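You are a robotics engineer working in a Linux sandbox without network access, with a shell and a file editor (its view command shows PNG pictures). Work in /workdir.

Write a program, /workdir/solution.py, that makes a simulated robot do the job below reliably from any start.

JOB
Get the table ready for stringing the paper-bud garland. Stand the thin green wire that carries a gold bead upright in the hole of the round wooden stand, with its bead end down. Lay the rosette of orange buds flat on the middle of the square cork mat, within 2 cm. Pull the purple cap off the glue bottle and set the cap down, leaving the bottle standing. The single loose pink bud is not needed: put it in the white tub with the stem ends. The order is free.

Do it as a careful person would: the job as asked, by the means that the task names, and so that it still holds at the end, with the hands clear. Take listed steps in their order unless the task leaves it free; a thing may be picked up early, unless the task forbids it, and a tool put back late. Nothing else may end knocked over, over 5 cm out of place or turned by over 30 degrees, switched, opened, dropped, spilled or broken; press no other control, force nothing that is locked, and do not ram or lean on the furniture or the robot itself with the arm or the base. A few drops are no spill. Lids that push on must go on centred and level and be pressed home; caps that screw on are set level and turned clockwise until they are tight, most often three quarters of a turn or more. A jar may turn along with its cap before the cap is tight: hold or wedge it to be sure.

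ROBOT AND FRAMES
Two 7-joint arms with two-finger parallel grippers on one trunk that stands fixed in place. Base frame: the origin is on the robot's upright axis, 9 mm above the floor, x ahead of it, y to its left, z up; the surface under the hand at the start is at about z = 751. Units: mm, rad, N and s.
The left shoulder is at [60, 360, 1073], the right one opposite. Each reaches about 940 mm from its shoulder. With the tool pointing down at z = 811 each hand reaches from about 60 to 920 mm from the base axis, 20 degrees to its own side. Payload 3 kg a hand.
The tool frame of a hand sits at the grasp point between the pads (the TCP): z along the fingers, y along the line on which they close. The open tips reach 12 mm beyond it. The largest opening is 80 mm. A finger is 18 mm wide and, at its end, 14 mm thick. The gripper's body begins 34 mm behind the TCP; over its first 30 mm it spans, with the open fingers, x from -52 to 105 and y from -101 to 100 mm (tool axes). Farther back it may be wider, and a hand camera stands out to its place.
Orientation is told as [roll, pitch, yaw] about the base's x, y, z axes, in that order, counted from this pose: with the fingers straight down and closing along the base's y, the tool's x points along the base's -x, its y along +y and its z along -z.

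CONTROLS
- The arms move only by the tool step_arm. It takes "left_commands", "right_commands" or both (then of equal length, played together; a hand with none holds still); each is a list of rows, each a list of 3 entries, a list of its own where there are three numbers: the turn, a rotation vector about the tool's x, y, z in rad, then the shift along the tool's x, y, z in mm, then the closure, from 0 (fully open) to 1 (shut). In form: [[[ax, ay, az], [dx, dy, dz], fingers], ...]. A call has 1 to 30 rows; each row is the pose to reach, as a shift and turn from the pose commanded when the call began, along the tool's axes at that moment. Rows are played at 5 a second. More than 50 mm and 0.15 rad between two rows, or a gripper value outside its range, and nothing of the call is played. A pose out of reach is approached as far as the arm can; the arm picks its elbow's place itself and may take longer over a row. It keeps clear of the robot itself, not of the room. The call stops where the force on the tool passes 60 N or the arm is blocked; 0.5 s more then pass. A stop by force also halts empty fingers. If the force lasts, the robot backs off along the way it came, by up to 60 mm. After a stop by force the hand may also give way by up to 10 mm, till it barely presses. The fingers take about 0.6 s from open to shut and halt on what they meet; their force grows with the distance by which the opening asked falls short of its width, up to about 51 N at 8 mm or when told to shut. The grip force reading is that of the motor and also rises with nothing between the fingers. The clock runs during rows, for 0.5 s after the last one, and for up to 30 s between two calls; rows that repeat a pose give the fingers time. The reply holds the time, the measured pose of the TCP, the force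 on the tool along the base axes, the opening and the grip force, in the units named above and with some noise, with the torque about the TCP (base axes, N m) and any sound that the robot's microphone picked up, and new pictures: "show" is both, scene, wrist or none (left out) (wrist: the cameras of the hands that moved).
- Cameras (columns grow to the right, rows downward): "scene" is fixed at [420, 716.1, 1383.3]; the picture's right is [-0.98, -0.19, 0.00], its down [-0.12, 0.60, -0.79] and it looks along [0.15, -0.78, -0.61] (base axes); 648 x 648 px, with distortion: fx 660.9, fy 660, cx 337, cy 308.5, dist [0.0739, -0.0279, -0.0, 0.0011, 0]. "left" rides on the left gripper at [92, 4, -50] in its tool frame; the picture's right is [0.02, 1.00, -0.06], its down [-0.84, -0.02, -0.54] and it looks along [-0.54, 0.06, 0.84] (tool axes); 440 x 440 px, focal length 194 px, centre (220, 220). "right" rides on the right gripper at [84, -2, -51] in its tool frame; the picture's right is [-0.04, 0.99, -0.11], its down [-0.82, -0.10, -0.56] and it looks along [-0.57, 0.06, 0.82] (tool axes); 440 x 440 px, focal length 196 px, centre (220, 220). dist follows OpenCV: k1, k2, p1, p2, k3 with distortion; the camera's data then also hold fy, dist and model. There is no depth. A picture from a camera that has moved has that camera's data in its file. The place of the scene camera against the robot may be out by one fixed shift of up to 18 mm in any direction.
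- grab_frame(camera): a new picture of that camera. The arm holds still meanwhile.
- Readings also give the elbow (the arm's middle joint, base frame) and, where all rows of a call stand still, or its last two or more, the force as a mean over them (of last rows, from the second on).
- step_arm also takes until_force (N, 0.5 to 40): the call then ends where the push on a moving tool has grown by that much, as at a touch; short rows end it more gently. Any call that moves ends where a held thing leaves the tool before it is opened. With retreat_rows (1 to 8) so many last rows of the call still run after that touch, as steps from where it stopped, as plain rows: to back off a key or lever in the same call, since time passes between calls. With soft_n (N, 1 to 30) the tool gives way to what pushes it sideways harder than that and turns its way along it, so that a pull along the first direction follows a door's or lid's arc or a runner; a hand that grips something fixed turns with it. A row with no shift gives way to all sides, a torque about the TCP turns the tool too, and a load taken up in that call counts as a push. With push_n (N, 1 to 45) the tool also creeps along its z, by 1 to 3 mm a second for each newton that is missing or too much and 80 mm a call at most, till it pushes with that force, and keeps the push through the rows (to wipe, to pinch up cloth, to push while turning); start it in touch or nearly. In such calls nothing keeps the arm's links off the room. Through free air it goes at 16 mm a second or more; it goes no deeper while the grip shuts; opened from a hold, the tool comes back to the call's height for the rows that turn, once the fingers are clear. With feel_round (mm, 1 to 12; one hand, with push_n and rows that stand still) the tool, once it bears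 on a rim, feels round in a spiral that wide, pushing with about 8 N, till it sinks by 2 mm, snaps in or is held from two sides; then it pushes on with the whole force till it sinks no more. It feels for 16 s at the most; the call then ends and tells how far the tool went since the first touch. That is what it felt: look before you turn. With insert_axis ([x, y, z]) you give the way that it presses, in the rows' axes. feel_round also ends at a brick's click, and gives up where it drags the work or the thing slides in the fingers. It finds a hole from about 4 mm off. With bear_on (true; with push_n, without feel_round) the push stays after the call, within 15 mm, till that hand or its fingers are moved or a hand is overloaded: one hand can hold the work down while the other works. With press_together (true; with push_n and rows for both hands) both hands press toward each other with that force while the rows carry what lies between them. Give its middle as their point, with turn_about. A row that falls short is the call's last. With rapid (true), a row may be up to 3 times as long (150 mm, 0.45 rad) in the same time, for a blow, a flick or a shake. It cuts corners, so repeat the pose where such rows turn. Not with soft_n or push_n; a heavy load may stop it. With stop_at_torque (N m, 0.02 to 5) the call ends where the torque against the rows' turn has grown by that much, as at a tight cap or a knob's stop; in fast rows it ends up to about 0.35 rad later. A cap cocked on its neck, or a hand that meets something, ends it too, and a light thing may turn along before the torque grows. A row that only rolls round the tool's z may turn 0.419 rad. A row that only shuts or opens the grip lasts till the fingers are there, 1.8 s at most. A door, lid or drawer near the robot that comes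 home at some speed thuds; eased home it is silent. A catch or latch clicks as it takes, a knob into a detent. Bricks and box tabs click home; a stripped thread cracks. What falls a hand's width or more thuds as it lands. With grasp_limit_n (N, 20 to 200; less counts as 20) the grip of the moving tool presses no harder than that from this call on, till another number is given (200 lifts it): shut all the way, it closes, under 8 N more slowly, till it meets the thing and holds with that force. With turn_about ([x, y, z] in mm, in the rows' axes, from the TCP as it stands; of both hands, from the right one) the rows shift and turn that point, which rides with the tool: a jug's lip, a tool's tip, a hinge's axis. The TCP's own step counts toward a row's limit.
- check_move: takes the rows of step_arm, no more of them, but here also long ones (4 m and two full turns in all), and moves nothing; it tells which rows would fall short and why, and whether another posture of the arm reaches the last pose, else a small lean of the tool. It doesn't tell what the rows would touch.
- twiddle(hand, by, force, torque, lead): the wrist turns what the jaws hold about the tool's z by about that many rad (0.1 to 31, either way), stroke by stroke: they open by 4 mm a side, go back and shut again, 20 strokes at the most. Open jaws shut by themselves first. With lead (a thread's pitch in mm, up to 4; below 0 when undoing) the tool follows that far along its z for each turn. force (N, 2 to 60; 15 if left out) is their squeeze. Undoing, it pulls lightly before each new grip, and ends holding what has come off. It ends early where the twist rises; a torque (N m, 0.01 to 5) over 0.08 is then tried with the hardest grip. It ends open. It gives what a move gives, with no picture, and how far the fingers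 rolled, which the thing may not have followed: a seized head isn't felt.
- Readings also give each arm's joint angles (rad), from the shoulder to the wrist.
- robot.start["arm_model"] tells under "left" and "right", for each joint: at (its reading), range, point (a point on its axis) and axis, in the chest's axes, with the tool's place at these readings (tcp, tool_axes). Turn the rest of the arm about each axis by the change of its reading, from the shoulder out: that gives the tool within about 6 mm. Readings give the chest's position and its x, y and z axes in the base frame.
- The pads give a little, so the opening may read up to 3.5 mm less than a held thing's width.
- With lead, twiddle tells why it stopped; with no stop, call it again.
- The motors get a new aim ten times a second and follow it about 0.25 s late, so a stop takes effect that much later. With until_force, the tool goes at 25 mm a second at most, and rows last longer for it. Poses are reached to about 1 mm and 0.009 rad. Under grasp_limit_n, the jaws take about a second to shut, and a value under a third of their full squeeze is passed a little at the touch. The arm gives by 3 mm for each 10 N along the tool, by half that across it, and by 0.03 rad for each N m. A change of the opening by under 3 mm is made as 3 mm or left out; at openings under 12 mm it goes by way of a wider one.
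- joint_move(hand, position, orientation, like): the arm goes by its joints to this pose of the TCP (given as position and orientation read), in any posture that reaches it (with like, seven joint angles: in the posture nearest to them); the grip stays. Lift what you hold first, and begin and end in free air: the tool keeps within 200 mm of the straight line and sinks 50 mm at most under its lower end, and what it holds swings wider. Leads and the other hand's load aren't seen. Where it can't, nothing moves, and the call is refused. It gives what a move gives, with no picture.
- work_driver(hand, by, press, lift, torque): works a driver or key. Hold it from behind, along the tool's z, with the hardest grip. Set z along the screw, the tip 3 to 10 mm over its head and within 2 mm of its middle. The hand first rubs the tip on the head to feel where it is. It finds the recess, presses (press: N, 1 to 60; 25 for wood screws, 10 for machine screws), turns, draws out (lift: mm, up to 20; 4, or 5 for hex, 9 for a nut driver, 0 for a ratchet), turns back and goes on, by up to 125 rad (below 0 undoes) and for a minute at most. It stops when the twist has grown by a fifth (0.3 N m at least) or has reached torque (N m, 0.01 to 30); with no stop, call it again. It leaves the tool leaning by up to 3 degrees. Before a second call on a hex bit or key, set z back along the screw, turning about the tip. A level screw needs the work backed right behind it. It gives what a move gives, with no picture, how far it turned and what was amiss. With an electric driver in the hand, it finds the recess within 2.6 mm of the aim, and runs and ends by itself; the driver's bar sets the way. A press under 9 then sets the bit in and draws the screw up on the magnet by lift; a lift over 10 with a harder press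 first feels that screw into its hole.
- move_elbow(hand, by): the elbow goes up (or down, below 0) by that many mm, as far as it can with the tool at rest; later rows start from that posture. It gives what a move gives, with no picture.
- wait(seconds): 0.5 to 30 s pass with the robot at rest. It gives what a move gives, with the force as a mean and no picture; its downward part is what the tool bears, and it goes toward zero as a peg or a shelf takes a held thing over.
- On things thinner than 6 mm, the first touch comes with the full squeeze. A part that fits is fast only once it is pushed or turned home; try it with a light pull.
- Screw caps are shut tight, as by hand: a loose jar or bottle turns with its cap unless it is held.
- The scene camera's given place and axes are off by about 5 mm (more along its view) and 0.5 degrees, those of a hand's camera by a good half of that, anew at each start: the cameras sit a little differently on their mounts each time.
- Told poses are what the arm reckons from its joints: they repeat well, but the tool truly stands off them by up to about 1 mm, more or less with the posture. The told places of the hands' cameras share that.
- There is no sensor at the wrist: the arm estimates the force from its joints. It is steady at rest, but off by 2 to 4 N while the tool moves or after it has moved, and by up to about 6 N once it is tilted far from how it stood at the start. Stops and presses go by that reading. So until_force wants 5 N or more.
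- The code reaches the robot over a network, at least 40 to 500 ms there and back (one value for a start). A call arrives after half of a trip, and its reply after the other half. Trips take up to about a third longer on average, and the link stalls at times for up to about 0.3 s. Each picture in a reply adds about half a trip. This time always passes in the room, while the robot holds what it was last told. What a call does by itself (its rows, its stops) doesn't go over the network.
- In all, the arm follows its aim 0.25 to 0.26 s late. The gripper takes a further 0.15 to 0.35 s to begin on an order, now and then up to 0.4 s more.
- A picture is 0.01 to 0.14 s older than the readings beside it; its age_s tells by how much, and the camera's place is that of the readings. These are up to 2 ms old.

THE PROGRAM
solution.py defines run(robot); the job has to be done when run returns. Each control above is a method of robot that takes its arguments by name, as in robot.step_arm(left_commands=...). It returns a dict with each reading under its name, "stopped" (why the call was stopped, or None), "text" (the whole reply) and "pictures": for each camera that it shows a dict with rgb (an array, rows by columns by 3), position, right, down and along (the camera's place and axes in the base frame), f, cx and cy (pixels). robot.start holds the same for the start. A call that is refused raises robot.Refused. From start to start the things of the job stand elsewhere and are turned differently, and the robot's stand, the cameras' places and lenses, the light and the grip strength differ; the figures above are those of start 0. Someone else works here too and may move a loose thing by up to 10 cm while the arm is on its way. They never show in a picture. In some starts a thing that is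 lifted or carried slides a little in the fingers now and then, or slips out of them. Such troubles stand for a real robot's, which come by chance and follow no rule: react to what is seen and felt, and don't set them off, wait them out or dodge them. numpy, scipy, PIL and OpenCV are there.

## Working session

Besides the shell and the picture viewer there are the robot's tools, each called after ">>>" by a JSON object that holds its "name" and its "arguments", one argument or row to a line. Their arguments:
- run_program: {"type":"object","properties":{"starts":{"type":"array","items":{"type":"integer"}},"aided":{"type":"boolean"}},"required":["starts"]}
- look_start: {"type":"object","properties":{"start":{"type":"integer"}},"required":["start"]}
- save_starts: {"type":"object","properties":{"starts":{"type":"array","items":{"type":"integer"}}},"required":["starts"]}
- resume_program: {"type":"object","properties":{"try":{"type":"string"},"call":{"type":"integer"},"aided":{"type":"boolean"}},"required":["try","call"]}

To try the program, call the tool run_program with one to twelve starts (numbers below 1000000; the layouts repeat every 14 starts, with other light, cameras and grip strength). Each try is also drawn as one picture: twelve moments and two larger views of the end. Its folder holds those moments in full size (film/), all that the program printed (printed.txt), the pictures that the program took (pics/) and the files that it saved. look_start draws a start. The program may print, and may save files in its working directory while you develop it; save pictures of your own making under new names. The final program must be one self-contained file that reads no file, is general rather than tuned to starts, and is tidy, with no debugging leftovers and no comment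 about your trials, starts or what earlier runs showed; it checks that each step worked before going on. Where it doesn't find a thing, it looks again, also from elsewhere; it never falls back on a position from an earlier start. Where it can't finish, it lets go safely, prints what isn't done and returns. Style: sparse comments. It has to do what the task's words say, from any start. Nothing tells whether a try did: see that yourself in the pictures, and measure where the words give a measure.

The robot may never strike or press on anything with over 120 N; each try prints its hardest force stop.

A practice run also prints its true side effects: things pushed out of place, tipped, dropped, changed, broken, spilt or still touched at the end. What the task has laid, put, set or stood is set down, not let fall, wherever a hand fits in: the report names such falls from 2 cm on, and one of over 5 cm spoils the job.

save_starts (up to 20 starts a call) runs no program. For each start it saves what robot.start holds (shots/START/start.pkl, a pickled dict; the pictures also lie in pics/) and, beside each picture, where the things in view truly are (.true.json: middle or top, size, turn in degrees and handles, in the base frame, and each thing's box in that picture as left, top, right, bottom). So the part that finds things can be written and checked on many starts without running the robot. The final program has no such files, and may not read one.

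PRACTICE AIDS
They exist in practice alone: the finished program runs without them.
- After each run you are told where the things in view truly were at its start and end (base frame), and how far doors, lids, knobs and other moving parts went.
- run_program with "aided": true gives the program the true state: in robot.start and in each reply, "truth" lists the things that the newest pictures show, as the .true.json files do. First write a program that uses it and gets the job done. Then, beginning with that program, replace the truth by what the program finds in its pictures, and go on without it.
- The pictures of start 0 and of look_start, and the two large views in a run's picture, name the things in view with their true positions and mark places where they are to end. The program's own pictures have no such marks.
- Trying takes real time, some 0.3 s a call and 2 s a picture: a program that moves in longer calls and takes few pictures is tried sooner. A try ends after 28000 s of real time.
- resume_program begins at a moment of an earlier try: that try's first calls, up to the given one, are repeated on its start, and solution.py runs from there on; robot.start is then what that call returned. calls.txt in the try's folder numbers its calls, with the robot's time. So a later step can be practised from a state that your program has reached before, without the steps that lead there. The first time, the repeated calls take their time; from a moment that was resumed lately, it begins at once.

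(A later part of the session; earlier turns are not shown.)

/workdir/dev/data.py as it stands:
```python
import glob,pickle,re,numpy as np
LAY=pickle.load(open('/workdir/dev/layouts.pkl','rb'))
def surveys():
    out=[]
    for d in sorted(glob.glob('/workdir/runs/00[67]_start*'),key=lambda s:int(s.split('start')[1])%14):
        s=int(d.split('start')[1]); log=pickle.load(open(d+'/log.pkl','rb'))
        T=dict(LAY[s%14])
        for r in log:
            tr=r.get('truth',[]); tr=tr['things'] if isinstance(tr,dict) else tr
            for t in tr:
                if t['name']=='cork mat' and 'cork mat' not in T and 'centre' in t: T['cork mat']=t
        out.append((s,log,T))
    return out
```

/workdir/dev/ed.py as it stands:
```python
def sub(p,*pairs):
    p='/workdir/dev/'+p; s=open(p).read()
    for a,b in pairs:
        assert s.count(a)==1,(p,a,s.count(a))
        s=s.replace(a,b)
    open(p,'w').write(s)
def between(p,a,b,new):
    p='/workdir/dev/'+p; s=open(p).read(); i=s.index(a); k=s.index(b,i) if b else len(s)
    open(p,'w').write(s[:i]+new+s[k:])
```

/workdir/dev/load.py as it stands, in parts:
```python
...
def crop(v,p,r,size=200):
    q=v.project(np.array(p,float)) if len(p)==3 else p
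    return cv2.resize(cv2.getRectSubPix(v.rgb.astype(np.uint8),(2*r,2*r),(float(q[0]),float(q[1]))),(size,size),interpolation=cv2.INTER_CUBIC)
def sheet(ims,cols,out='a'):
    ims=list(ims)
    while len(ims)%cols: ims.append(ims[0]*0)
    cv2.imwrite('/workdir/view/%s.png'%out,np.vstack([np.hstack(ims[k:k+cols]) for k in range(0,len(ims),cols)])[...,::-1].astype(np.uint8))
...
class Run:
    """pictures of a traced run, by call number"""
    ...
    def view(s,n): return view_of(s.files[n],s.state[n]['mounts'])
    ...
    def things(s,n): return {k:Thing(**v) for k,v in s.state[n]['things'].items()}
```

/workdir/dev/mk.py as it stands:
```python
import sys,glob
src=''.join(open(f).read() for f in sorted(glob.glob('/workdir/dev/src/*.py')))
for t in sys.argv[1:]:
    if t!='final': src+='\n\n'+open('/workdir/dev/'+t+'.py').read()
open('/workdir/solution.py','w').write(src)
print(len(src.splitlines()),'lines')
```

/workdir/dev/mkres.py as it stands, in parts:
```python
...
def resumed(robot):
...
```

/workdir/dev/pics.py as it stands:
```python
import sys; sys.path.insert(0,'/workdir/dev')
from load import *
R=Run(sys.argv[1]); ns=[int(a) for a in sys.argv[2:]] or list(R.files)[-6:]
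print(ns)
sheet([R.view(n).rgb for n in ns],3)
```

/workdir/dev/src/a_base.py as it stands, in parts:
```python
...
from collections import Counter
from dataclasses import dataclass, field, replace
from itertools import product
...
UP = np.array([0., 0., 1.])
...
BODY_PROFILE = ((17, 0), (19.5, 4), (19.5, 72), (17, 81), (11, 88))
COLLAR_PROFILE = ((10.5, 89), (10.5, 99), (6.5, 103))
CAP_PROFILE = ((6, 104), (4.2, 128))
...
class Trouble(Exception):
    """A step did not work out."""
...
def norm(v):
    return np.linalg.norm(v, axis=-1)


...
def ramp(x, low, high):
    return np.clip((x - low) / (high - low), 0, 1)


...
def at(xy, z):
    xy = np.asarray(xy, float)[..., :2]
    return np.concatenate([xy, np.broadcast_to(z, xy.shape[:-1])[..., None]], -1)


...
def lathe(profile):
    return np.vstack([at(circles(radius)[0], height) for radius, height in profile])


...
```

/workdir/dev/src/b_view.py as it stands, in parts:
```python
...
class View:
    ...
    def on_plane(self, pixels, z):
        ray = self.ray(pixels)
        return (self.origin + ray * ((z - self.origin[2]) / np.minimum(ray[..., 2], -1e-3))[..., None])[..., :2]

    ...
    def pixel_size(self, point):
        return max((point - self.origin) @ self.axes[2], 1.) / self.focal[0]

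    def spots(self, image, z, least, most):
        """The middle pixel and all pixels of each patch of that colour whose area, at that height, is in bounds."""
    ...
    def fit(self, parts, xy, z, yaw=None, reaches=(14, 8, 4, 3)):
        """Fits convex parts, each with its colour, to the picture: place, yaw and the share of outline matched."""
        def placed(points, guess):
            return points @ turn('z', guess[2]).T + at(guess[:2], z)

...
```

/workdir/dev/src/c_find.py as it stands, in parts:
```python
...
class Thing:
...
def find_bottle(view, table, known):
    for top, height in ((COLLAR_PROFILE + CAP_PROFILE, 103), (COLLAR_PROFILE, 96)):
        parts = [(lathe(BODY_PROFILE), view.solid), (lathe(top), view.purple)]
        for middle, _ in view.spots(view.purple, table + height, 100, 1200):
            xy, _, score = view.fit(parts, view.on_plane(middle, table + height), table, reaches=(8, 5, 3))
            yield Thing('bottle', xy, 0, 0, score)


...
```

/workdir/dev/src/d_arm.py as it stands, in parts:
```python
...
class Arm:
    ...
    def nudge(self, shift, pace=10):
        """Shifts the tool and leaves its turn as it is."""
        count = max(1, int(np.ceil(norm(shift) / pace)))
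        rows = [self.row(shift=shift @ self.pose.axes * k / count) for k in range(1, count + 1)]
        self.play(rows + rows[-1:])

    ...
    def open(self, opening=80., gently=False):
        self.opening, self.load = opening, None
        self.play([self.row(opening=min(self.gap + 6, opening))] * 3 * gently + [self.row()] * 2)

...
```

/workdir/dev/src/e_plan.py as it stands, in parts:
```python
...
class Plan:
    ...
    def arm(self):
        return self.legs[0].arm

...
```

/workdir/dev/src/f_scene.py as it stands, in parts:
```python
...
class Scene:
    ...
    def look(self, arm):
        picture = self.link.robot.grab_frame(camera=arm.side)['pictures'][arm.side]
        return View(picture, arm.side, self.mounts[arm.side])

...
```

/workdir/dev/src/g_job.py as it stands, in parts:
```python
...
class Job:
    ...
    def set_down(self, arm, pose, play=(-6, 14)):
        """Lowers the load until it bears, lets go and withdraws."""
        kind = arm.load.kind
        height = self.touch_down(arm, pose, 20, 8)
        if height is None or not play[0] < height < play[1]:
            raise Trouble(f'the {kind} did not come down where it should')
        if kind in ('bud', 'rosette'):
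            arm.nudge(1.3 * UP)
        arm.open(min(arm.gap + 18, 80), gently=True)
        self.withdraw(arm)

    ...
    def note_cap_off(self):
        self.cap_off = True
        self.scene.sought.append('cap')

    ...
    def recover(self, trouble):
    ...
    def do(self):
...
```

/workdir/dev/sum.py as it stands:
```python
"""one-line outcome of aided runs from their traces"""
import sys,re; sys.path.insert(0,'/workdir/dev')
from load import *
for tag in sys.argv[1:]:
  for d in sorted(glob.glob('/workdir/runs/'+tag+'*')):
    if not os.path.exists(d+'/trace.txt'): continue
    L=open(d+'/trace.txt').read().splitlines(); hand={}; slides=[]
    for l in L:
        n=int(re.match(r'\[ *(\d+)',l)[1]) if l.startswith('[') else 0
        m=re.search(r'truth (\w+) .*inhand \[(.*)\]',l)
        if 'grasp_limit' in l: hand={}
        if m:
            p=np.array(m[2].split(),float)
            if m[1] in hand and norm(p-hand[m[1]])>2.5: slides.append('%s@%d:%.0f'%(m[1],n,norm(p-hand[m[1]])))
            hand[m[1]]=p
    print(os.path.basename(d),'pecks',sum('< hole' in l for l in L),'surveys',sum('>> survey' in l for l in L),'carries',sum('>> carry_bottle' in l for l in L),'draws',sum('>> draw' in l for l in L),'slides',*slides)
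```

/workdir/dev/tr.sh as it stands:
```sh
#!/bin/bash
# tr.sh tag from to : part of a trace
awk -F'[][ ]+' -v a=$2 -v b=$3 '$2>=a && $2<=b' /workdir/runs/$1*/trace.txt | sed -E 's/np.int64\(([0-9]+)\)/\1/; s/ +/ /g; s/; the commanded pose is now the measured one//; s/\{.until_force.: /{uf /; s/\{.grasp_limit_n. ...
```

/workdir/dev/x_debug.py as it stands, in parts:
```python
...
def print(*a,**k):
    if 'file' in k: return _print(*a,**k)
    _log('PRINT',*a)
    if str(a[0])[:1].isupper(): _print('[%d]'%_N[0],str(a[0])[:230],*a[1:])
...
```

>>> {"name": "run_program", "arguments": {
  "starts": [23,32,22,16,14],
  "aided": true
}}

```text
start 23: the program ran to its end; ended at 365 s after 194 calls; force stops 0; side effects: none; picture: runs/044_start23/film.png
truly, at the start (base frame, mm): garland wire middle [455.0, 17.0, 764.0], turned -107.0 degrees; wire stand middle [604.0, -267.0, 774.0], turned -1.0 degrees; bud rosette middle [420.0, -132.0, 764.0], turned -96.0 degrees; cork mat top [630.0, -95.0, 766.0], turned -99.0 degrees; glue bottle middle [520.0, -74.0, 822.0], turned 98.0 degrees; dyed paper bud middle [553.0, 313.0, 763.0], turned 89.0 degrees; white tub middle [675.0, 89.0, 776.0], turned -70.0 degrees; glue cap middle [520.0, -74.0, 876.0], turned 98.0 degrees; awl middle [562.0, -418.0, 767.0], turned -95.0 degrees; cork mat middle [630.0, -95.0, 763.0], turned -96.0 degrees; printed card disc middle [716.0, 3.0, 760.0], turned -95.0 degrees; medium-stemmed paper bud middle [751.0, 235.0, 768.0], turned 54.0 degrees; white card disc middle [723.0, 6.0, 761.0], turned -56.0 degrees; long-stemmed paper bud middle [769.0, 217.0, 767.0], turned -20.0 degrees; white card disc middle [743.0, 22.0, 760.0], turned -95.0 degrees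; medium-stemmed paper bud middle [773.0, 223.0, 768.0], turned -40.0 degrees
truly, at the end (base frame, mm): garland wire middle [604.0, -267.0, 835.0], turned 13.0 degrees; wire stand middle [605.0, -267.0, 774.0], turned -1.0 degrees; bud rosette middle [630.0, -97.0, 770.0], turned 53.0 degrees; cork mat top [630.0, -95.0, 766.0], turned -99.0 degrees; glue bottle middle [521.0, -78.0, 822.0], turned 98.0 degrees; dyed paper bud middle [682.0, 97.0, 764.0], turned 50.0 degrees; white tub middle [675.0, 89.0, 776.0], turned -70.0 degrees; awl middle [562.0, -418.0, 767.0], turned -95.0 degrees; steel dish middle [680.0, 451.0, 773.0], turned -95.0 degrees
truly, parts that move: desk fan vanes turns from 0 (shut) to 180 (open) degrees: 0 at the start, 0 to 0 on the way, 0 at the end
[194] The table is ready.

start 32: the program ran to its end; ended at 364 s after 182 calls; force stops 0; side effects: none; picture: runs/044_start32/film.png
truly, at the start (base frame, mm): garland wire middle [486.0, 53.0, 770.0], turned -86.0 degrees; wire stand middle [915.0, 20.0, 780.0], turned -117.0 degrees; bud rosette middle [449.0, -54.0, 770.0], turned 6.0 degrees; cork mat top [690.0, -24.0, 772.0], turned -98.0 degrees; glue bottle middle [643.0, -230.0, 828.0], turned 83.0 degrees; dyed paper bud middle [601.0, 242.0, 769.0], turned -126.0 degrees; white tub middle [713.0, 152.0, 782.0], turned -90.0 degrees; glue cap middle [643.0, -230.0, 882.0], turned 83.0 degrees; awl middle [661.0, -370.0, 774.0], turned -88.0 degrees; bud rosette middle [864.0, -265.0, 774.0], turned -71.0 degrees; bud rosette middle [860.0, -199.0, 774.0], turned -88.0 degrees; cork mat middle [690.0, -24.0, 769.0], turned -95.0 degrees; medium-stemmed paper bud middle [762.0, 303.0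, 774.0], turned 62.0 degrees; long-stemmed paper bud middle [782.0, 287.0, 774.0], turned -12.0 degrees; medium-stemmed paper bud middle [786.0, 294.0, 774.0], turned -32.0 degrees; white card disc middle [740.0, 59.0, 767.0], turned -71.0 degrees
truly, at the end (base frame, mm): garland wire middle [907.0, 51.0, 841.0], turned 55.0 degrees; wire stand middle [906.0, 51.0, 780.0], turned -115.0 degrees; bud rosette middle [690.0, -24.0, 776.0], turned -50.0 degrees; cork mat top [690.0, -24.0, 772.0], turned -98.0 degrees; glue bottle middle [644.0, -230.0, 828.0], turned 83.0 degrees; dyed paper bud middle [702.0, 146.0, 770.0], turned -149.0 degrees; white tub middle [711.0, 152.0, 782.0], turned -90.0 degrees; steel dish middle [663.0, 506.0, 780.0], turned -88.0 degrees; awl middle [661.0, -370.0, 774.0], turned -88.0 degrees
truly, parts that move: desk fan vanes turns from 0 (shut) to 180 (open) degrees: 0 at the start, 0 to 0 on the way, 0 at the end; thread drawer slides from 0 (shut) to 300 (open) mm: 0 at the start, 0 to 0 on the way, 0 at the end; desk fan speed dial turns from 0 (shut) to 120 (open) degrees: 0 at the start, 0 to 0 on the way, 0 at the end
[182] The table is ready.

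start 22: the program ran to its end; ended at 358 s after 187 calls; force stops 0; side effects: none; picture: runs/044_start22/film.png
truly, at the start (base frame, mm): garland wire middle [353.0, 48.0, 770.0], turned -102.0 degrees; wire stand middle [892.0, 59.0, 780.0], turned -121.0 degrees; bud rosette middle [381.0, 126.0, 770.0], turned -54.0 degrees; cork mat top [573.0, -63.0, 772.0], turned -111.0 degrees; glue bottle middle [562.0, -259.0, 828.0], turned 0.0 degrees; dyed paper bud middle [409.0, 233.0, 768.0], turned -37.0 degrees; white tub middle [627.0, 129.0, 782.0], turned -92.0 degrees; glue cap middle [562.0, -259.0, 881.0], turned 0.0 degrees; awl middle [496.0, -387.0, 773.0], turned -93.0 degrees; bud rosette middle [708.0, -301.0, 774.0], turned -76.0 degrees; bud rosette middle [711.0, -236.0, 774.0], turned -93.0 degrees; cork mat middle [573.0, -63.0, 769.0], turned -108.0 degrees; short-stemmed paper bud middle [663.0, 264.0, 774.0], turned 113.0 degrees; short-stemmed paper bud middle [649.0, 281.0, 774.0], turned -148.0 degrees; short-stemmed paper bud middle [668.0, 271.0, 773.0], turned -59.0 degrees; short-stemmed paper bud middle [680.0, 253.0, 775.0], turned -47.0 degrees
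truly, at the end (base frame, mm): garland wire middle [892.0, 59.0, 840.0], turned 54.0 degrees; wire stand middle [892.0, 59.0, 780.0], turned -121.0 degrees; bud rosette middle [574.0, -63.0, 776.0], turned -124.0 degrees; cork mat top [573.0, -63.0, 772.0], turned -111.0 degrees; glue bottle middle [562.0, -260.0, 828.0], turned 0.0 degrees; dyed paper bud middle [633.0, 116.0, 771.0], turned -65.0 degrees; white tub middle [627.0, 129.0, 782.0], turned -92.0 degrees; awl middle [496.0, -387.0, 773.0], turned -93.0 degrees; steel dish middle [583.0, 485.0, 779.0], turned -93.0 degrees; glue cap middle [580.0, -361.0, 778.0], turned 31.0 degrees; paper drawer middle [418.0, 545.0, 662.0], slid to 59.7 (shut 0.0, open 300.0); medium-stemmed paper bud middle [651.0, 350.0, 773.0], turned 20.0 degrees; long-stemmed paper bud middle [656.0, 325.0, 773.0], turned -54.0 degrees; punch button middle [734.0, 552.0, 810.0], slid to -0.0 (shut 0.0, open 8.0); medium-stemmed paper bud middle [663.0, 328.0, 773.0], turned -74.0 degrees
truly, parts that move: desk fan vanes turns from 0 (shut) to 180 (open) degrees: 0 at the start, 0 to 0 on the way, 0 at the end; paper drawer slides from 0 (shut) to 300 (open) mm: 59.7 at the start, 59.7 to 59.7 on the way, 59.7 at the end; punch button slides from 0 (shut) to 8 (open) mm: -0 at the start, -0 to -0 on the way, -0 at the end; thread drawer slides from 0 (shut) to 300 (open) mm: 0 at the start, 0 to 0 on the way, 0 at the end; desk fan speed dial turns from 0 (shut) to 120 (open) degrees: 0 at the start, 0 to 0 on the way, 0 at the end
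[65] Could not lay the rosette on the mat: the right hand stopped in row 2 (right hand): the held thing left the tool.
[187] The table is ready.

start 16: the program ran to its end; ended at 512 s after 263 calls; force stops 0; side effects: none; picture: runs/044_start16/film.png
truly, at the start (base frame, mm): garland wire middle [465.0, 61.0, 771.0], turned -105.0 degrees; wire stand middle [912.0, -39.0, 780.0], turned 3.0 degrees; bud rosette middle [372.0, -15.0, 771.0], turned 68.0 degrees; cork mat top [672.0, -60.0, 772.0], turned -114.0 degrees; glue bottle middle [717.0, -254.0, 828.0], turned -129.0 degrees; dyed paper bud middle [598.0, 368.0, 769.0], turned 126.0 degrees; white tub middle [729.0, 119.0, 782.0], turned -86.0 degrees; glue cap middle [717.0, -254.0, 882.0], turned -129.0 degrees; awl middle [639.0, -397.0, 774.0], turned -148.0 degrees; bud rosette middle [804.0, -303.0, 775.0], turned -77.0 degrees; bud rosette middle [808.0, -237.0, 775.0], turned -94.0 degrees; cork mat middle [672.0, -60.0, 769.0], turned -111.0 degrees; steel tray middle [835.0, -272.0, 773.0], turned -94.0 degrees; medium-stemmed paper bud middle [766.0, 272.0, 774.0], turned 55.0 degrees; desk fan vanes middle [944.0, -368.0, 957.0], turned to 0.0 degrees (shut 0.0, open 180.0); long-stemmed paper bud middle [785.0, 254.0, 774.0], turned -19.0 degrees
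truly, at the end (base frame, mm): garland wire middle [907.0, -59.0, 841.0], turned -141.0 degrees; wire stand middle [908.0, -58.0, 780.0], turned 8.0 degrees; bud rosette middle [674.0, -59.0, 777.0], turned 24.0 degrees; cork mat top [672.0, -59.0, 772.0], turned -114.0 degrees; glue bottle middle [717.0, -256.0, 828.0], turned -129.0 degrees; dyed paper bud middle [722.0, 130.0, 770.0], turned 123.0 degrees; white tub middle [730.0, 118.0, 782.0], turned -86.0 degrees; glue cap middle [520.0, -241.0, 778.0], turned -130.0 degrees; awl middle [640.0, -398.0, 774.0], turned -149.0 degrees; steel dish middle [691.0, 485.0, 779.0], turned -94.0 degrees
truly, parts that move: desk fan vanes turns from 0 (shut) to 180 (open) degrees: 0 at the start, 0 to 0 on the way, 0 at the end; thread drawer slides from 0 (shut) to 300 (open) mm: 0 at the start, 0 to 0 on the way, 0 at the end; paper drawer slides from 0 (shut) to 300 (open) mm: 57.4 at the start, 57.4 to 57.4 on the way, 57.4 at the end; desk fan speed dial turns from 0 (shut) to 120 (open) degrees: 0 at the start, 0 to 0 on the way, 0 at the end
[82] Could not take the cap off the bottle: the bottle is not where it was.
[255] Could not put the bottle back: the bottle is not where it was.
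[263] The table is ready.

start 14: the program ran to its end; ended at 420 s after 224 calls; force stops 0; side effects: none; picture: runs/044_start14/film.png
truly, at the start (base frame, mm): garland wire middle [477.0, 67.0, 755.0], turned -72.0 degrees; wire stand middle [920.0, -63.0, 765.0], turned 115.0 degrees; bud rosette middle [568.0, -71.0, 755.0], turned -78.0 degrees; cork mat top [670.0, -25.0, 757.0], turned -91.0 degrees; glue bottle middle [809.0, -97.0, 813.0], turned 62.0 degrees; dyed paper bud middle [493.0, 314.0, 754.0], turned -68.0 degrees; white tub middle [713.0, 153.0, 767.0], turned -98.0 degrees; awl middle [618.0, -356.0, 758.0], turned -92.0 degrees; medium-stemmed paper bud middle [769.0, 307.0, 759.0], turned 57.0 degrees; medium-stemmed paper bud middle [784.0, 379.0, 759.0], turned -43.0 degrees; medium-stemmed paper bud middle [787.0, 351.0, 759.0], turned -72.0 degrees; long-stemmed paper bud middle [788.0, 290.0, 758.0], turned -17.0 degrees; medium-stemmed paper bud middle [792.0, 296.0, 759.0], turned -37.0 degrees; steel dish middle [686.0, 518.0, 764.0], turned -92.0 degrees; medium-stemmed paper bud middle [798.0, 368.0, 758.0], turned -60.0 degrees; glue cap middle [809.0, -97.0, 867.0], turned 62.0 degrees
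truly, at the end (base frame, mm): garland wire middle [912.0, -94.0, 826.0], turned 61.0 degrees; wire stand middle [912.0, -94.0, 765.0], turned 112.0 degrees; bud rosette middle [670.0, -24.0, 761.0], turned -89.0 degrees; cork mat top [670.0, -25.0, 757.0], turned -91.0 degrees; glue bottle middle [809.0, -96.0, 813.0], turned 63.0 degrees; dyed paper bud middle [719.0, 144.0, 755.0], turned -68.0 degrees; white tub middle [713.0, 153.0, 767.0], turned -98.0 degrees; awl middle [618.0, -356.0, 758.0], turned -92.0 degrees; glue cap middle [480.0, -218.0, 763.0], turned 63.0 degrees; steel dish middle [686.0, 518.0, 764.0], turned -92.0 degrees
truly, parts that move: desk fan vanes turns from 0 (shut) to 180 (open) degrees: 0 at the start, 0 to 0 on the way, 0 at the end; desk fan speed dial turns from 0 (shut) to 120 (open) degrees: 0 at the start, 0 to 0 on the way, 0 at the end
[224] The table is ready.
```

```bash
cd /workdir/dev && python sum.py 044; ./tr.sh 044_start22 56 70 130; ./tr.sh 044_start16 74 83 130; python pics.py 044_start16 80 82 253 255
```

```text
044_start14 pecks 1 surveys 7 carries 2 draws 1 slides
044_start16 pecks 1 surveys 10 carries 3 draws 1 slides
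044_start22 pecks 1 surveys 6 carries 0 draws 0 slides
044_start23 pecks 1 surveys 7 carries 2 draws 0 slides bottle@121:4
044_start32 pecks 1 surveys 6 carries 0 draws 1 slides
56 r 2 [381.7 125.7 779.2] gap 75.6 0.0 F [-1. -1.7 -0.4] 
57 r 4 [381.7 125.7 779.2] gap 48.4 0.6 F [-0.9 -1.7 -0.3] stopped in row 4 (right hand): the held thing left the tool
58 r 6 [381.7 125.4 828.6] gap 48.4 0.6 F [ 0.5 -1.8 -0.4] 
59 < holds right 1.0 (1.0s)
59 < laying_plan right mat ('right', 7.1, 1, [0.5, 0.5, -0.0, 2.1, 0.0, 0.6, -1.3]) (0.1s)
60 r 12 [573.9 -62.9 827.8] gap 48.7 0.1 F [-1.8 -0.3 0.2] 
61 r 2 [573.9 -62.8 827.9] gap 48.7 0.0 F [-1.7 -1. -0.7] 
62 < locate mat ([573.9, -63.9], 71.8, 0, 0.84) (0.0s)
63 r 3 [574.6 -64. 804.2] gap 48.7 0.9 F [0.3 0.1 0.9] 
64 r 29 {uf 5} [574.5 -63.7 784.3] gap 51.8 1.1 F [-1.8 -1.8 8.4] TOUCH
64 < touch_down right 0.2 (9.6s)
65 r 2 [574.5 -63.6 785.3] gap 48.4 0.5 F [-0.5 0.1 0.6] stopped in row 2 (right hand): the held thing left the tool
65 PRINT Could not lay the rosette on the mat: the right hand stopped in row 2 (right hand): the held thing left the tool.
65 >> recover
66 < holds right 1.0 (1.1s)
67 r 4 [574.1 -63.5 810.3] gap 48.4 0.5 F [ 1.4 -1.5 -0.2] 
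68 r 13 [381.1 125.1 824.2] gap 48.4 0.6 F [-1.2 -2.8 -0.9] 
69 r 3 [382.4 126. 804.1] gap 48.4 0.2 F [-0.5 -1.3 0.9] 
70 r 30 {uf 5} [382.6 126.2 778.3] gap 48.4 0.5 F [-0.1 -0.7 1. ] TOUCH
70 < touch_down right -0.9 (10.0s)
74 l 6 [ 720.7 170.7 1116.3] gap 80.0 0.2 F [0.9 1.3 1. ] 
74 r 6 [ 720.1 -170.2 1116.7] gap 80.0 0.0 F [-1.1 0.3 0.3] 
77 l 12 [ 390.3 500.8 1087.1] gap 80.0 0.0 F [1.1 0.8 0.1] 
77 r 12 [ 390.2 -500.4 1084.2] gap 80.0 0.0 F [-1.6 0.3 -0.3] 
77 < locate mat ([672.7, -58.9], 69.4, 0, 1.0) (0.2s)
77 < locate tub ([729.4, 119.7], 94.3, 0, 0.89) (0.5s)
77 < locate stand ([911.8, -38.1], 0.0, 0, 0.98) (0.3s)
77 < locate bottle ([718.2, -253.8], 0.0, 0, 0.79) (0.0s)
77 < locate rosette ([674.1, -59.0], -19.0, 6, 1.0) (0.4s)
77 < locate bud ([728.2, 119.3], 113.4, 3, 0.68) (0.0s)
77 < locate wire ([506.0, 50.4], 345.5, 0, 1.0) (0.2s)
77 >> uncap
77 < uncapping_plan None (0.1s)
77 < uncapping_plan ('left', 50.9, 68, [0.5, 0.6, -0.0, 2.0, 1.8, 1.3, 0.6]) (2.7s)
77 >> carry_bottle
77 < carrying_plan ('right', 24.1, 24, [0.2, 0.5, -0.0, 1.7, 0.0, 1.0, 0.2]) (0.5s)
78 r 12 [ 718.7 -255.8 964.4] gap 56.1 0.1 F [-0.5 -0.8 -0.7] 
79 r 2 [ 718.4 -253. 963.4] gap 56.1 0.0 F [-1.5 -0.6 -1. ] 
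80 < locate bottle None (0.0s)
81 r 2 [ 718.2 -253.3 978.4] gap 56.1 0.0 F [-0.8 -0.9 0.3] 
82 < locate bottle None (0.0s)
82 PRINT Could not take the cap off the bottle: the bottle is not where it was.
82 >> recover
82 >> survey
83 r 12 [ 390.7 -499.3 1084.7] gap 80.0 0.1 F [-1.6 -0.3 0.4] 
[80, 82, 253, 255]
```

View /workdir/view/a.png

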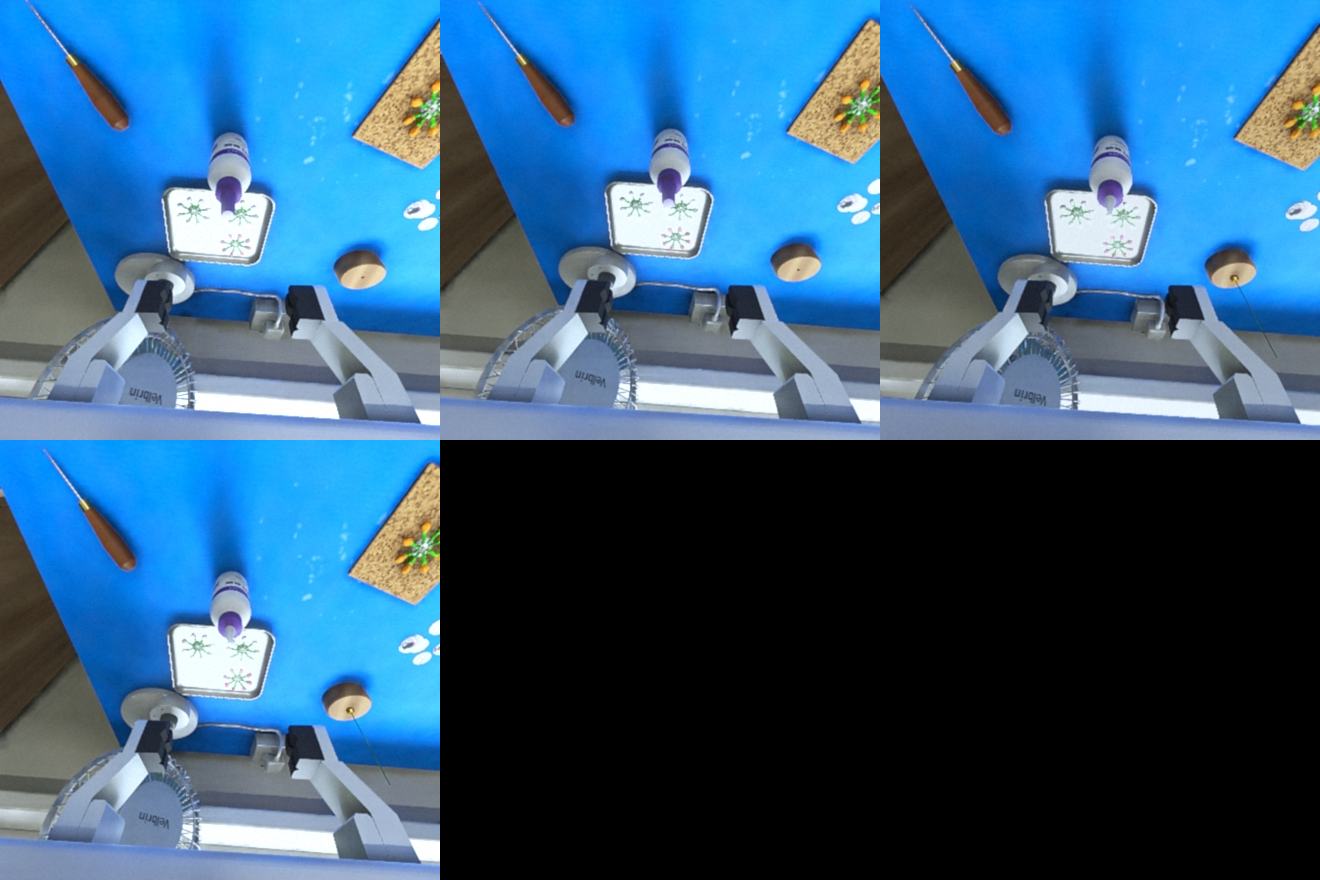

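```bash
cd /workdir/dev && cat load.py | cut -c1-220; cat > ev_check.py <<'E'
"""ev_check.py KIND [runs..]: the finder on every single picture in which the program looked for that kind"""
import sys,re; sys.path.insert(0,'/workdir/dev')
from load import *
def cases(kind,tags):
    for tag in tags:
        for d in sorted(glob.glob('/workdir/runs/'+tag+'*')):
            if not os.path.exists(d+'/state.pkl') or not glob.glob(d+'/pics/*png'): continue
            R=Run(os.path.basename(d))
            for l in open(d+'/trace.txt'):
                m=re.match(r'\[ *(\d+) +\d+\] +< locate '+kind,l)
                if m and int(m[1]) in R.state: yield os.path.basename(d),R,int(m[1])
E
grep -h "locate bottle" ../runs/0[34]*/trace.txt | sed -E 's/.*, ([0-9.]+)\) .*/\1/; s/.*None.*/0/' | awk '{h[int($1*10)]++} END{for(k in h) print k,h[k]}' | sort -n | xargs
```

```text
import sys,glob,types; sys.path.insert(0,'/workdir/dev')
from data import *
def build():
    return ''.join(open(f).read() for f in sorted(glob.glob('/workdir/dev/src/*.py')))
_m=types.ModuleType('sol'); sys.modules['sol']=_m
exec(compile(build(),'/workdir/solution.py','exec'),_m.__dict__)
globals().update({k:v for k,v in _m.__dict__.items() if not k.startswith('__')})
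sol=_m
import json,os
np.set_printoptions(precision=2,suppress=True,linewidth=170)
def picture(path):
    d=json.load(open(path[:-4]+'.json')); d['rgb']=cv2.imread(path)[...,::-1].copy(); return d
def view_of(path,mounts=None):
    side='left' if 'left' in os.path.basename(path) else 'right'
    v=View(picture(path),side,np.zeros(6) if mounts is None else np.array(mounts[side])); v.name=os.path.basename(path)[:-4]; return v
def run_dir(tag): return sorted(glob.glob('/workdir/runs/'+tag))[0]
def views_of(tag,mounts=None):
    return [view_of(f,mounts) for f in sorted(glob.glob(run_dir(tag)+'/pics/*.png')) if 'scene' not in f and '/000_' not in f]
def crop(v,p,r,size=200):
    q=v.project(np.array(p,float)) if len(p)==3 else p
    return cv2.resize(cv2.getRectSubPix(v.rgb.astype(np.uint8),(2*r,2*r),(float(q[0]),float(q[1]))),(size,size),interpolation=cv2.INTER_CUBIC)
def sheet(ims,cols,out='a'):
    ims=list(ims)
    while len(ims)%cols: ims.append(ims[0]*0)
    cv2.imwrite('/workdir/view/%s.png'%out,np.vstack([np.hstack(ims[k:k+cols]) for k in range(0,len(ims),cols)])[...,::-1].astype(np.uint8))
import pickle as _pk
class Run:
    """pictures of a traced run, by call number"""
    def __init__(s,tag):
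        s.dir=run_dir(tag); s.state=_pk.load(open(s.dir+'/state.pkl','rb'))
        files=sorted(f for f in glob.glob(s.dir+'/pics/*.png') if '/000_' not in f)
        s.files=dict(zip(sorted(s.state),files))
    def view(s,n): return view_of(s.files[n],s.state[n]['mounts'])
    def pose(s,n,side):
        r=s.state[n]['readings']
        return Pose(np.array(r[side+'_position']),Rotation.from_euler('xyz',r[side+'_orientation']).as_matrix()@FINGERS_DOWN)
    def things(s,n): return {k:Thing(**v) for k,v in s.state[n]['things'].items()}
0 13 4 6 5 9 6 37 7 112 8 131 9 67 10 12
```

```bash
cd /workdir/dev && cat >> ev_check.py <<'E'
if __name__=='__main__':
    out=[]
    for name,R,n in cases('bottle',['03','04']):
        st=R.state[n]; v=R.view(n); K=R.things(n)
        if 'bottle' not in st.get('truth',{}): continue
        T=np.array(st['truth']['bottle'][0][:2]); f=sorted(find_bottle(v,st['table'],K),key=lambda s:-s.score)
        out.append((f[0].score if f else -1,norm(f[0].xy-T) if f else -1,name,n,crop(v,at(T,st['table']+70),80,160)))
    out.sort(key=lambda o:o[0]); s,e=np.array([o[:2] for o in out]).T
    print(len(out),'score pct',np.percentile(s,[0,3,10,25,50]),'err pct',np.percentile(e[s>.45],[50,90,97,100]))
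    print(*['%.2f/%.0f %s:%d'%o[:4] for o in out[:14]],sep=', '); sheet([o[4] for o in out[:14]],7)
E
python ev_check.py; python - <<'E'
from load import *
R=Run('044_start16')
for n in (80,253):
    v=R.view(n); t=R.state[n]['table']
    for m,p in v.spots(v.purple,t+100,30,12000):
        z=t+100; print(m,len(p),v.purple[p[:,1],p[:,0]].sum()*v.pixel_size(at(v.on_plane(m,z),z))**2,v.rgb[p[:,1],p[:,0]].mean(0))
    print(list(find_bottle(v,t,{})))
E
```

```text
165 score pct [-1.    0.43  0.51  0.67  0.75] err pct [1.01 2.03 2.78 5.01]
-1.00/-1 044_start16:82, 0.36/1 044_start16:80, 0.38/1 044_start16:253, 0.41/3 034_start11:88, 0.42/1 044_start16:255, 0.43/1 035_start16:257, 0.45/1 035_start16:245, 0.46/1 044_start16:108, 0.46/0 035_start16:243, 0.47/0 035_start16:77, 0.48/0 035_start16:247, 0.48/1 035_start16:259, 0.49/0 035_start16:79, 0.51/2 035_start20:167
[228.89 188.87] 254 98.43217223680813 [ 77.95  64.09 128.85]
[Thing(kind='bottle', xy=array([ 717.66, -253.48]), yaw=0, base=0, score=np.float64(0.35714285714285715), lying=False)]
[229.71 190.89] 238 114.6039031041457 [ 90.54  71.88 147.89]
[Thing(kind='bottle', xy=array([ 717.62, -255.17]), yaw=0, base=0, score=np.float64(0.375), lying=False), Thing(kind='bottle', xy=array([ 717.59, -255.12]), yaw=0, base=0, score=np.float64(0.38392857142857145), lying=False)]
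```

View /workdir/view/a.png

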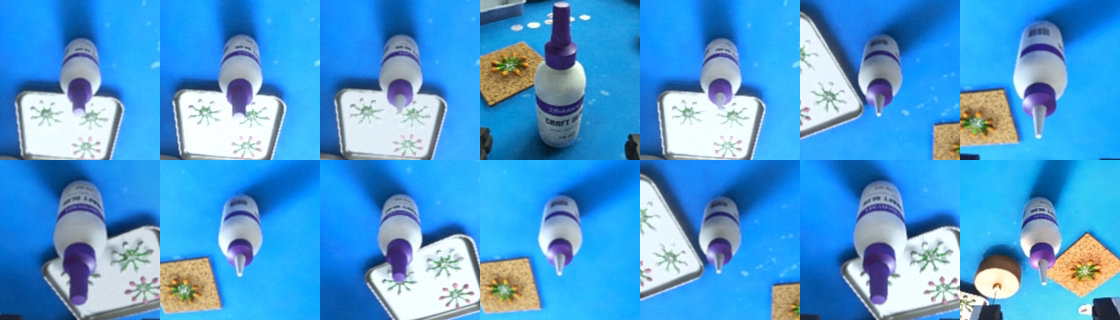

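```bash
cd /workdir/dev && cat > /tmp/c.py <<'E'
import sys; sys.path.insert(0,'/workdir/dev')
from ev_check import *
def fb(view,table,spot,edge):
    for top, height in ((COLLAR_PROFILE + CAP_PROFILE, 103), (COLLAR_PROFILE, 96)):
        parts = [(lathe(BODY_PROFILE), view.solid), (lathe(top), edge)]
        for middle, _ in view.spots(spot, table + height, 100, 1200):
            xy, _, score = view.fit(parts, view.on_plane(middle, table + height), table, reaches=(8, 5, 3))
            yield Thing('bottle', xy, 0, 0, score)
def mask(v,lo,hi):
    r,g,b=cv2.split(v.rgb/(v.rgb.max(2,keepdims=True)+10)); return ramp(r-g,lo,hi)*ramp(b - r, 0, .1) * ramp(b - g, .2, .35)
V=[(.03,.14),(.02,.09),(0,.07),(-.02,.06),(-.05,.04)]
res={k:[] for k in V}
for name,R,n in cases('bottle',['03','04']):
    st=R.state[n]
    if 'bottle' not in st.get('truth',{}): continue
    v=R.view(n); T=np.array(st['truth']['bottle'][0][:2])
    for k in V:
        m=mask(v,*k); f=sorted(fb(v,st['table'],m,m),key=lambda s:-s.score)
        res[k].append((f[0].score if f else 0,norm(f[0].xy-T) if f else -1,max([s.score for s in f if norm(s.xy-T)>10],default=0)))
for k in V:
    s,e,w=np.array(res[k]).T; print(k,np.percentile(s,[0,1,3,10,25,50]),np.percentile(e[s>.45],[50,90,97,100]),np.sort(w)[-3:])
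E
python /tmp/c.py
```

```text
(0.03, 0.14) [0.   0.37 0.43 0.51 0.67 0.75] [1.01 2.03 2.78 5.01] [0.   0.   0.32]
(0.02, 0.09) [0.46 0.48 0.54 0.61 0.7  0.76] [0.9  2.11 2.64 3.67] [0. 0. 0.]
(0, 0.07) [0.55 0.57 0.59 0.63 0.71 0.77] [0.88 2.06 2.69 3.59] [0. 0. 0.]
(-0.02, 0.06) [0.55 0.57 0.59 0.66 0.72 0.78] [0.87 2.06 2.55 3.57] [0. 0. 0.]
(-0.05, 0.04) [0.55 0.56 0.63 0.69 0.73 0.78] [0.9  1.99 2.62 3.58] [0. 0. 0.]
```

```bash
cd /workdir/dev && python - <<'E'
from ed import *
sub('src/c_find.py',("(lathe(top), view.purple)]","(lathe(top), view.violet)]"),("view.spots(view.purple, table + height","view.spots(view.violet, table + height"))
sub('src/g_job.py',("""        if kind in ('bud', 'rosette'):
            arm.nudge(1.3 * UP)
""","""        if kind in ('bud', 'rosette'):
            with suppress(Slip):
                arm.nudge(1.3 * UP)
"""))
sub('src/a_base.py',("from dataclasses","from contextlib import suppress\nfrom dataclasses"))
E
cat > ev_all.py <<'E'
"""ev_all.py TAGS: for each kind, the lowest scores and the largest errors that the traces hold"""
import sys,re,glob,numpy as np
from collections import defaultdict
S=defaultdict(list)
for tag in sys.argv[1:]:
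  for d in sorted(glob.glob('/workdir/runs/'+tag+'*')):
    try: L=open(d+'/trace.txt').readlines()
    except: continue
    prev=''
    for l in L:
        m=re.match(r'\[ *(\d+) +\d+\] +< locate (\w+) (None|\(\[.*?\], .*?, .*?, ([\d.]+))',l)
        if m: S[m[2],'check' if 'grab_frame' in prev else 'survey'].append((float(m[4] or 0),d[14:].replace('_start','/')+':'+m[1]))
        elif 'truth' not in l: prev=l
for k in sorted(S): v=sorted(S[k]); print(*k,len(v),'none',sum(s==0 for s,_ in v),[n for s,n in v if s==0][:6],['%.2f %s'%x for x in v if x[0]][:4])
E
python ev_all.py 034 035 043 044 | tr -d "'"; timeout 500 python ev1.py 2>&1 | tail -9 | cut -c1-200
```

```text
bottle check 125 none 7 [034/11:88, 035/16:245, 035/16:257, 044/16:253, 044/16:255, 044/16:80] [0.46 035/16:243, 0.46 044/16:108, 0.47 035/16:77, 0.48 035/16:247]
bottle survey 145 none 6 [035/16:267, 044/16:155, 044/16:190, 044/16:226, 044/16:263, 044/16:90] [0.64 035/16:123, 0.64 035/16:147, 0.64 035/16:179, 0.65 035/14:205]
bud check 83 none 0 [] [0.90 035/20:35, 1.00 034/0:16, 1.00 034/0:18, 1.00 034/0:20]
bud survey 145 none 27 [034/12:162, 034/12:46, 035/14:125, 035/14:146, 035/14:183, 035/14:205] [0.63 035/16:74, 0.66 035/16:240, 0.68 044/16:77, 0.69 035/16:179]
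cap check 20 none 0 [] [0.95 044/32:96, 0.98 034/5:96, 0.98 044/22:136, 0.99 034/7:98]
cap survey 71 none 0 [] [0.91 034/5:110, 0.92 044/16:263, 0.93 035/32:140, 0.93 044/32:145]
mat check 21 none 0 [] [0.52 044/16:62, 0.68 034/0:59, 0.70 035/14:59, 0.70 044/32:59]
mat survey 145 none 0 [] [0.91 034/7:43, 0.91 034/7:76, 0.95 034/7:112, 0.95 034/7:147]
rosette check 88 none 0 [] [0.54 034/11:50, 0.76 035/14:50, 0.83 035/23:50, 0.83 044/14:56]
rosette survey 145 none 2 [035/32:113, 035/32:140] [0.80 043/46:62, 0.96 043/46:48, 1.00 034/0:125, 1.00 034/0:13]
stand check 43 none 0 [] [0.62 034/12:142, 0.63 035/27:139, 0.66 034/5:124, 0.66 034/7:126]
stand survey 145 none 0 [] [0.84 035/16:13, 0.85 044/16:13, 0.86 035/15:13, 0.86 044/16:239]
tub check 23 none 3 [034/12:28, 035/32:28, 044/16:28] [0.48 034/0:28, 0.61 044/32:28, 0.62 034/3:29, 0.66 034/7:28]
tub survey 145 none 0 [] [0.82 034/7:13, 0.86 035/16:123, 0.88 034/10:130, 0.88 034/10:165]
wire check 52 none 0 [] [1.00 034/10:133, 1.00 034/10:135, 1.00 034/11:125, 1.00 034/11:127]
wire survey 145 none 29 [034/10:165, 034/11:157, 034/12:162, 034/12:184, 034/3:145, 034/5:144] [0.98 035/32:77, 1.00 034/0:125, 1.00 034/0:13, 1.00 034/0:160]
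  6  -- 83 99 99 -- -- -- 99 []
  7  -- 44 99 99 -- -- -- -- [(0.74, 7, [625, 536])]
  8   0 26 99 99 -- -- -- 44 []
  9  51 99 99 99  3 12 99 99 []
 24  99 99 99 99 75  0 11 99 []
 11  -- 99 99 99 -- -- -- 99 [(0.36, 5, [541, 335])]
 12   0 99 99 99  5 32 -- 99 []
 13  -- -- 99 99 -- -- -- -- []
time/view 0.051
```

```bash
cd /workdir/dev && cat > x_cap.py <<'E'
def run(robot):
    j,r=resumed(robot); j.note_cap_off(); j.bottle_home=j.things['bottle'].xy; j.placed.discard('cap'); j.things.pop('cap',None)
    for k in('wire','bud','rosette'): j.failures[k]=9
    try: j.recover(Trouble()); j.do()
    finally: _pickle.dump(_PICS,open('state.pkl','wb')); _pickle.dump(_GROUNDS,open('ground.pkl','wb'))
E
for t in 030_start7 030_start0; do grep -E "PRINT|truth cap|>> (survey|recover)" ../runs/$t/trace.txt | cut -c1-130 | tail -n +6 | head -14; echo; done; tail -2 ../runs/033_start6/calls.txt | cut -c1-200; ls ../runs | grep -E "^03[1-3]"; python mkres.py 030_start7 93 x_cap
```

```text
[ 88   173]    truth cap [470.0, -207.0, 882.0] 87.0 1 
[ 89   180]    truth cap [470.0, -207.0, 913.0] 87.0 1 
[ 91   188]    truth cap [669.0, -252.0, 771.0] 104.0 93 inhand [ 197.  -103.7  109.5]
[ 91   188] PRINT Could not take the cap off the bottle: the right hand stopped in row 14 (right hand): the held thing left the to
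[ 91   188] >> recover
[ 96   198] >> survey
[118   242] PRINT Could not take the cap off the bottle: the fingers did not get down beside the cap.
[118   242] >> recover
[121   248] >> survey
[140   280] PRINT Could not take the cap off the bottle: the fingers did not get down beside the cap.
[140   280] >> recover
[143   286] >> survey
[162   318] PRINT Could not take the cap off the bottle: the fingers did not get down beside the cap.
[162   318] >> recover

[ 89   159]    truth cap [581.0, -138.0, 878.0] 62.0 0 
[ 90   161]    truth cap [582.0, -139.0, 879.0] 63.0 0 
[ 91   164]    truth cap [583.0, -139.0, 867.0] 63.0 0 
[ 92   167]    truth cap [582.0, -139.0, 867.0] 63.0 0 
[107   203]    truth cap [581.0, -139.0, 867.0] 63.0 0 
[108   212]    truth cap [581.0, -140.0, 898.0] 63.0 0 
[110   224]    truth cap [534.0, -208.0, 879.0] -10.0 36 inhand [ 1.1 -0.3 10.3]
[111   232]    truth cap [583.0, -441.0, 756.0] -144.0 93 inhand [-74.1  -6.2 231.4]
[111   232] PRINT Could not take the cap off the bottle: the right hand stopped in row 15 (right hand): the held thing left the to
[111   232] >> recover
[112   236]    truth cap [583.0, -441.0, 756.0] -143.0 92 
[116   244] >> survey
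[142   287]    truth cap [585.0, -441.0, 756.0] -173.0 93 
[143   289]    truth cap [584.0, -441.0, 805.0] -173.0 93 inhand [ 1.  -0.9  8.4]

111 230.5 s step_arm
112 232.2 s step_arm
031_start1
032_start6
033_start6
1858 lines
```

>>> {"name": "resume_program", "arguments": {
  "try": "030_start7",
  "call": 93,
  "aided": true
}}

```text
start 7: the program ran to its end; ended at 373 s after 114 calls; force stops 0; side effects: none; picture: runs/045_start7/film.png
truly, at the start (base frame, mm): garland wire middle [348.0, -32.0, 770.0], turned -99.0 degrees; wire stand middle [793.0, -48.0, 780.0], turned 8.0 degrees; bud rosette middle [403.0, -100.0, 770.0], turned -151.0 degrees; cork mat top [561.0, -119.0, 772.0], turned -74.0 degrees; glue bottle middle [470.0, -207.0, 828.0], turned 87.0 degrees; dyed paper bud middle [451.0, 142.0, 768.0], turned -69.0 degrees; white tub middle [574.0, 59.0, 782.0], turned -66.0 degrees; glue cap middle [470.0, -207.0, 881.0], turned 87.0 degrees; awl middle [472.0, -431.0, 773.0], turned -35.0 degrees; printed card disc middle [653.0, 84.0, 766.0], turned -81.0 degrees; white card disc middle [624.0, -2.0, 766.0], turned -73.0 degrees; white card disc middle [650.0, 17.0, 766.0], turned -108.0 degrees; white card disc middle [660.0, 12.0, 767.0], turned -71.0 degrees; printed card disc middle [664.0, 10.0, 767.0], turned -71.0 degrees; white card disc middle [627.0, -40.0, 766.0], turned -58.0 degrees; printed card disc middle [655.0, -21.0, 766.0], turned -140.0 degrees
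truly, at the end (base frame, mm): garland wire middle [348.0, -32.0, 770.0], turned -99.0 degrees; wire stand middle [793.0, -48.0, 780.0], turned 8.0 degrees; bud rosette middle [561.0, -119.0, 776.0], turned -28.0 degrees; cork mat top [561.0, -119.0, 772.0], turned -74.0 degrees; glue bottle middle [470.0, -207.0, 828.0], turned 87.0 degrees; dyed paper bud middle [580.0, 48.0, 770.0], turned -66.0 degrees; white tub middle [575.0, 59.0, 782.0], turned -66.0 degrees; awl middle [472.0, -431.0, 773.0], turned -35.0 degrees; steel dish middle [496.0, 417.0, 779.0], turned -58.0 degrees; printed card strip middle [515.0, 578.0, 766.0], turned -82.0 degrees; punch button middle [642.0, 512.0, 810.0], slid to -0.0 (shut 0.0, open 8.0); disc punch middle [657.0, 514.0, 786.0], turned -86.0 degrees; glue cap middle [561.0, -299.0, 778.0], turned 124.0 degrees; medium-stemmed paper bud middle [626.0, 353.0, 774.0], turned -109.0 degrees; stem tape roll middle [643.0, 613.0, 772.0], turned -86.0 degrees; medium-stemmed paper bud middle [629.0, 348.0, 773.0], turned -125.0 degrees
truly, parts that move: desk fan vanes turns from 0 (shut) to 180 (open) degrees: 0 at the start, 0 to 0 on the way, 0 at the end; punch button slides from 0 (shut) to 8 (open) mm: -0 at the start, -0 to -0 on the way, -0 at the end; desk fan speed dial turns from 0 (shut) to 120 (open) degrees: 0 at the start, 0 to 0 on the way, 0 at the end
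[51] Could not take the cap off the bottle: the right hand stopped in row 4 (right hand): the held thing left the tool.
[114] Not done: put the pink bud in the tub; lay the rosette on the mat; stand the wire in its hole.
```

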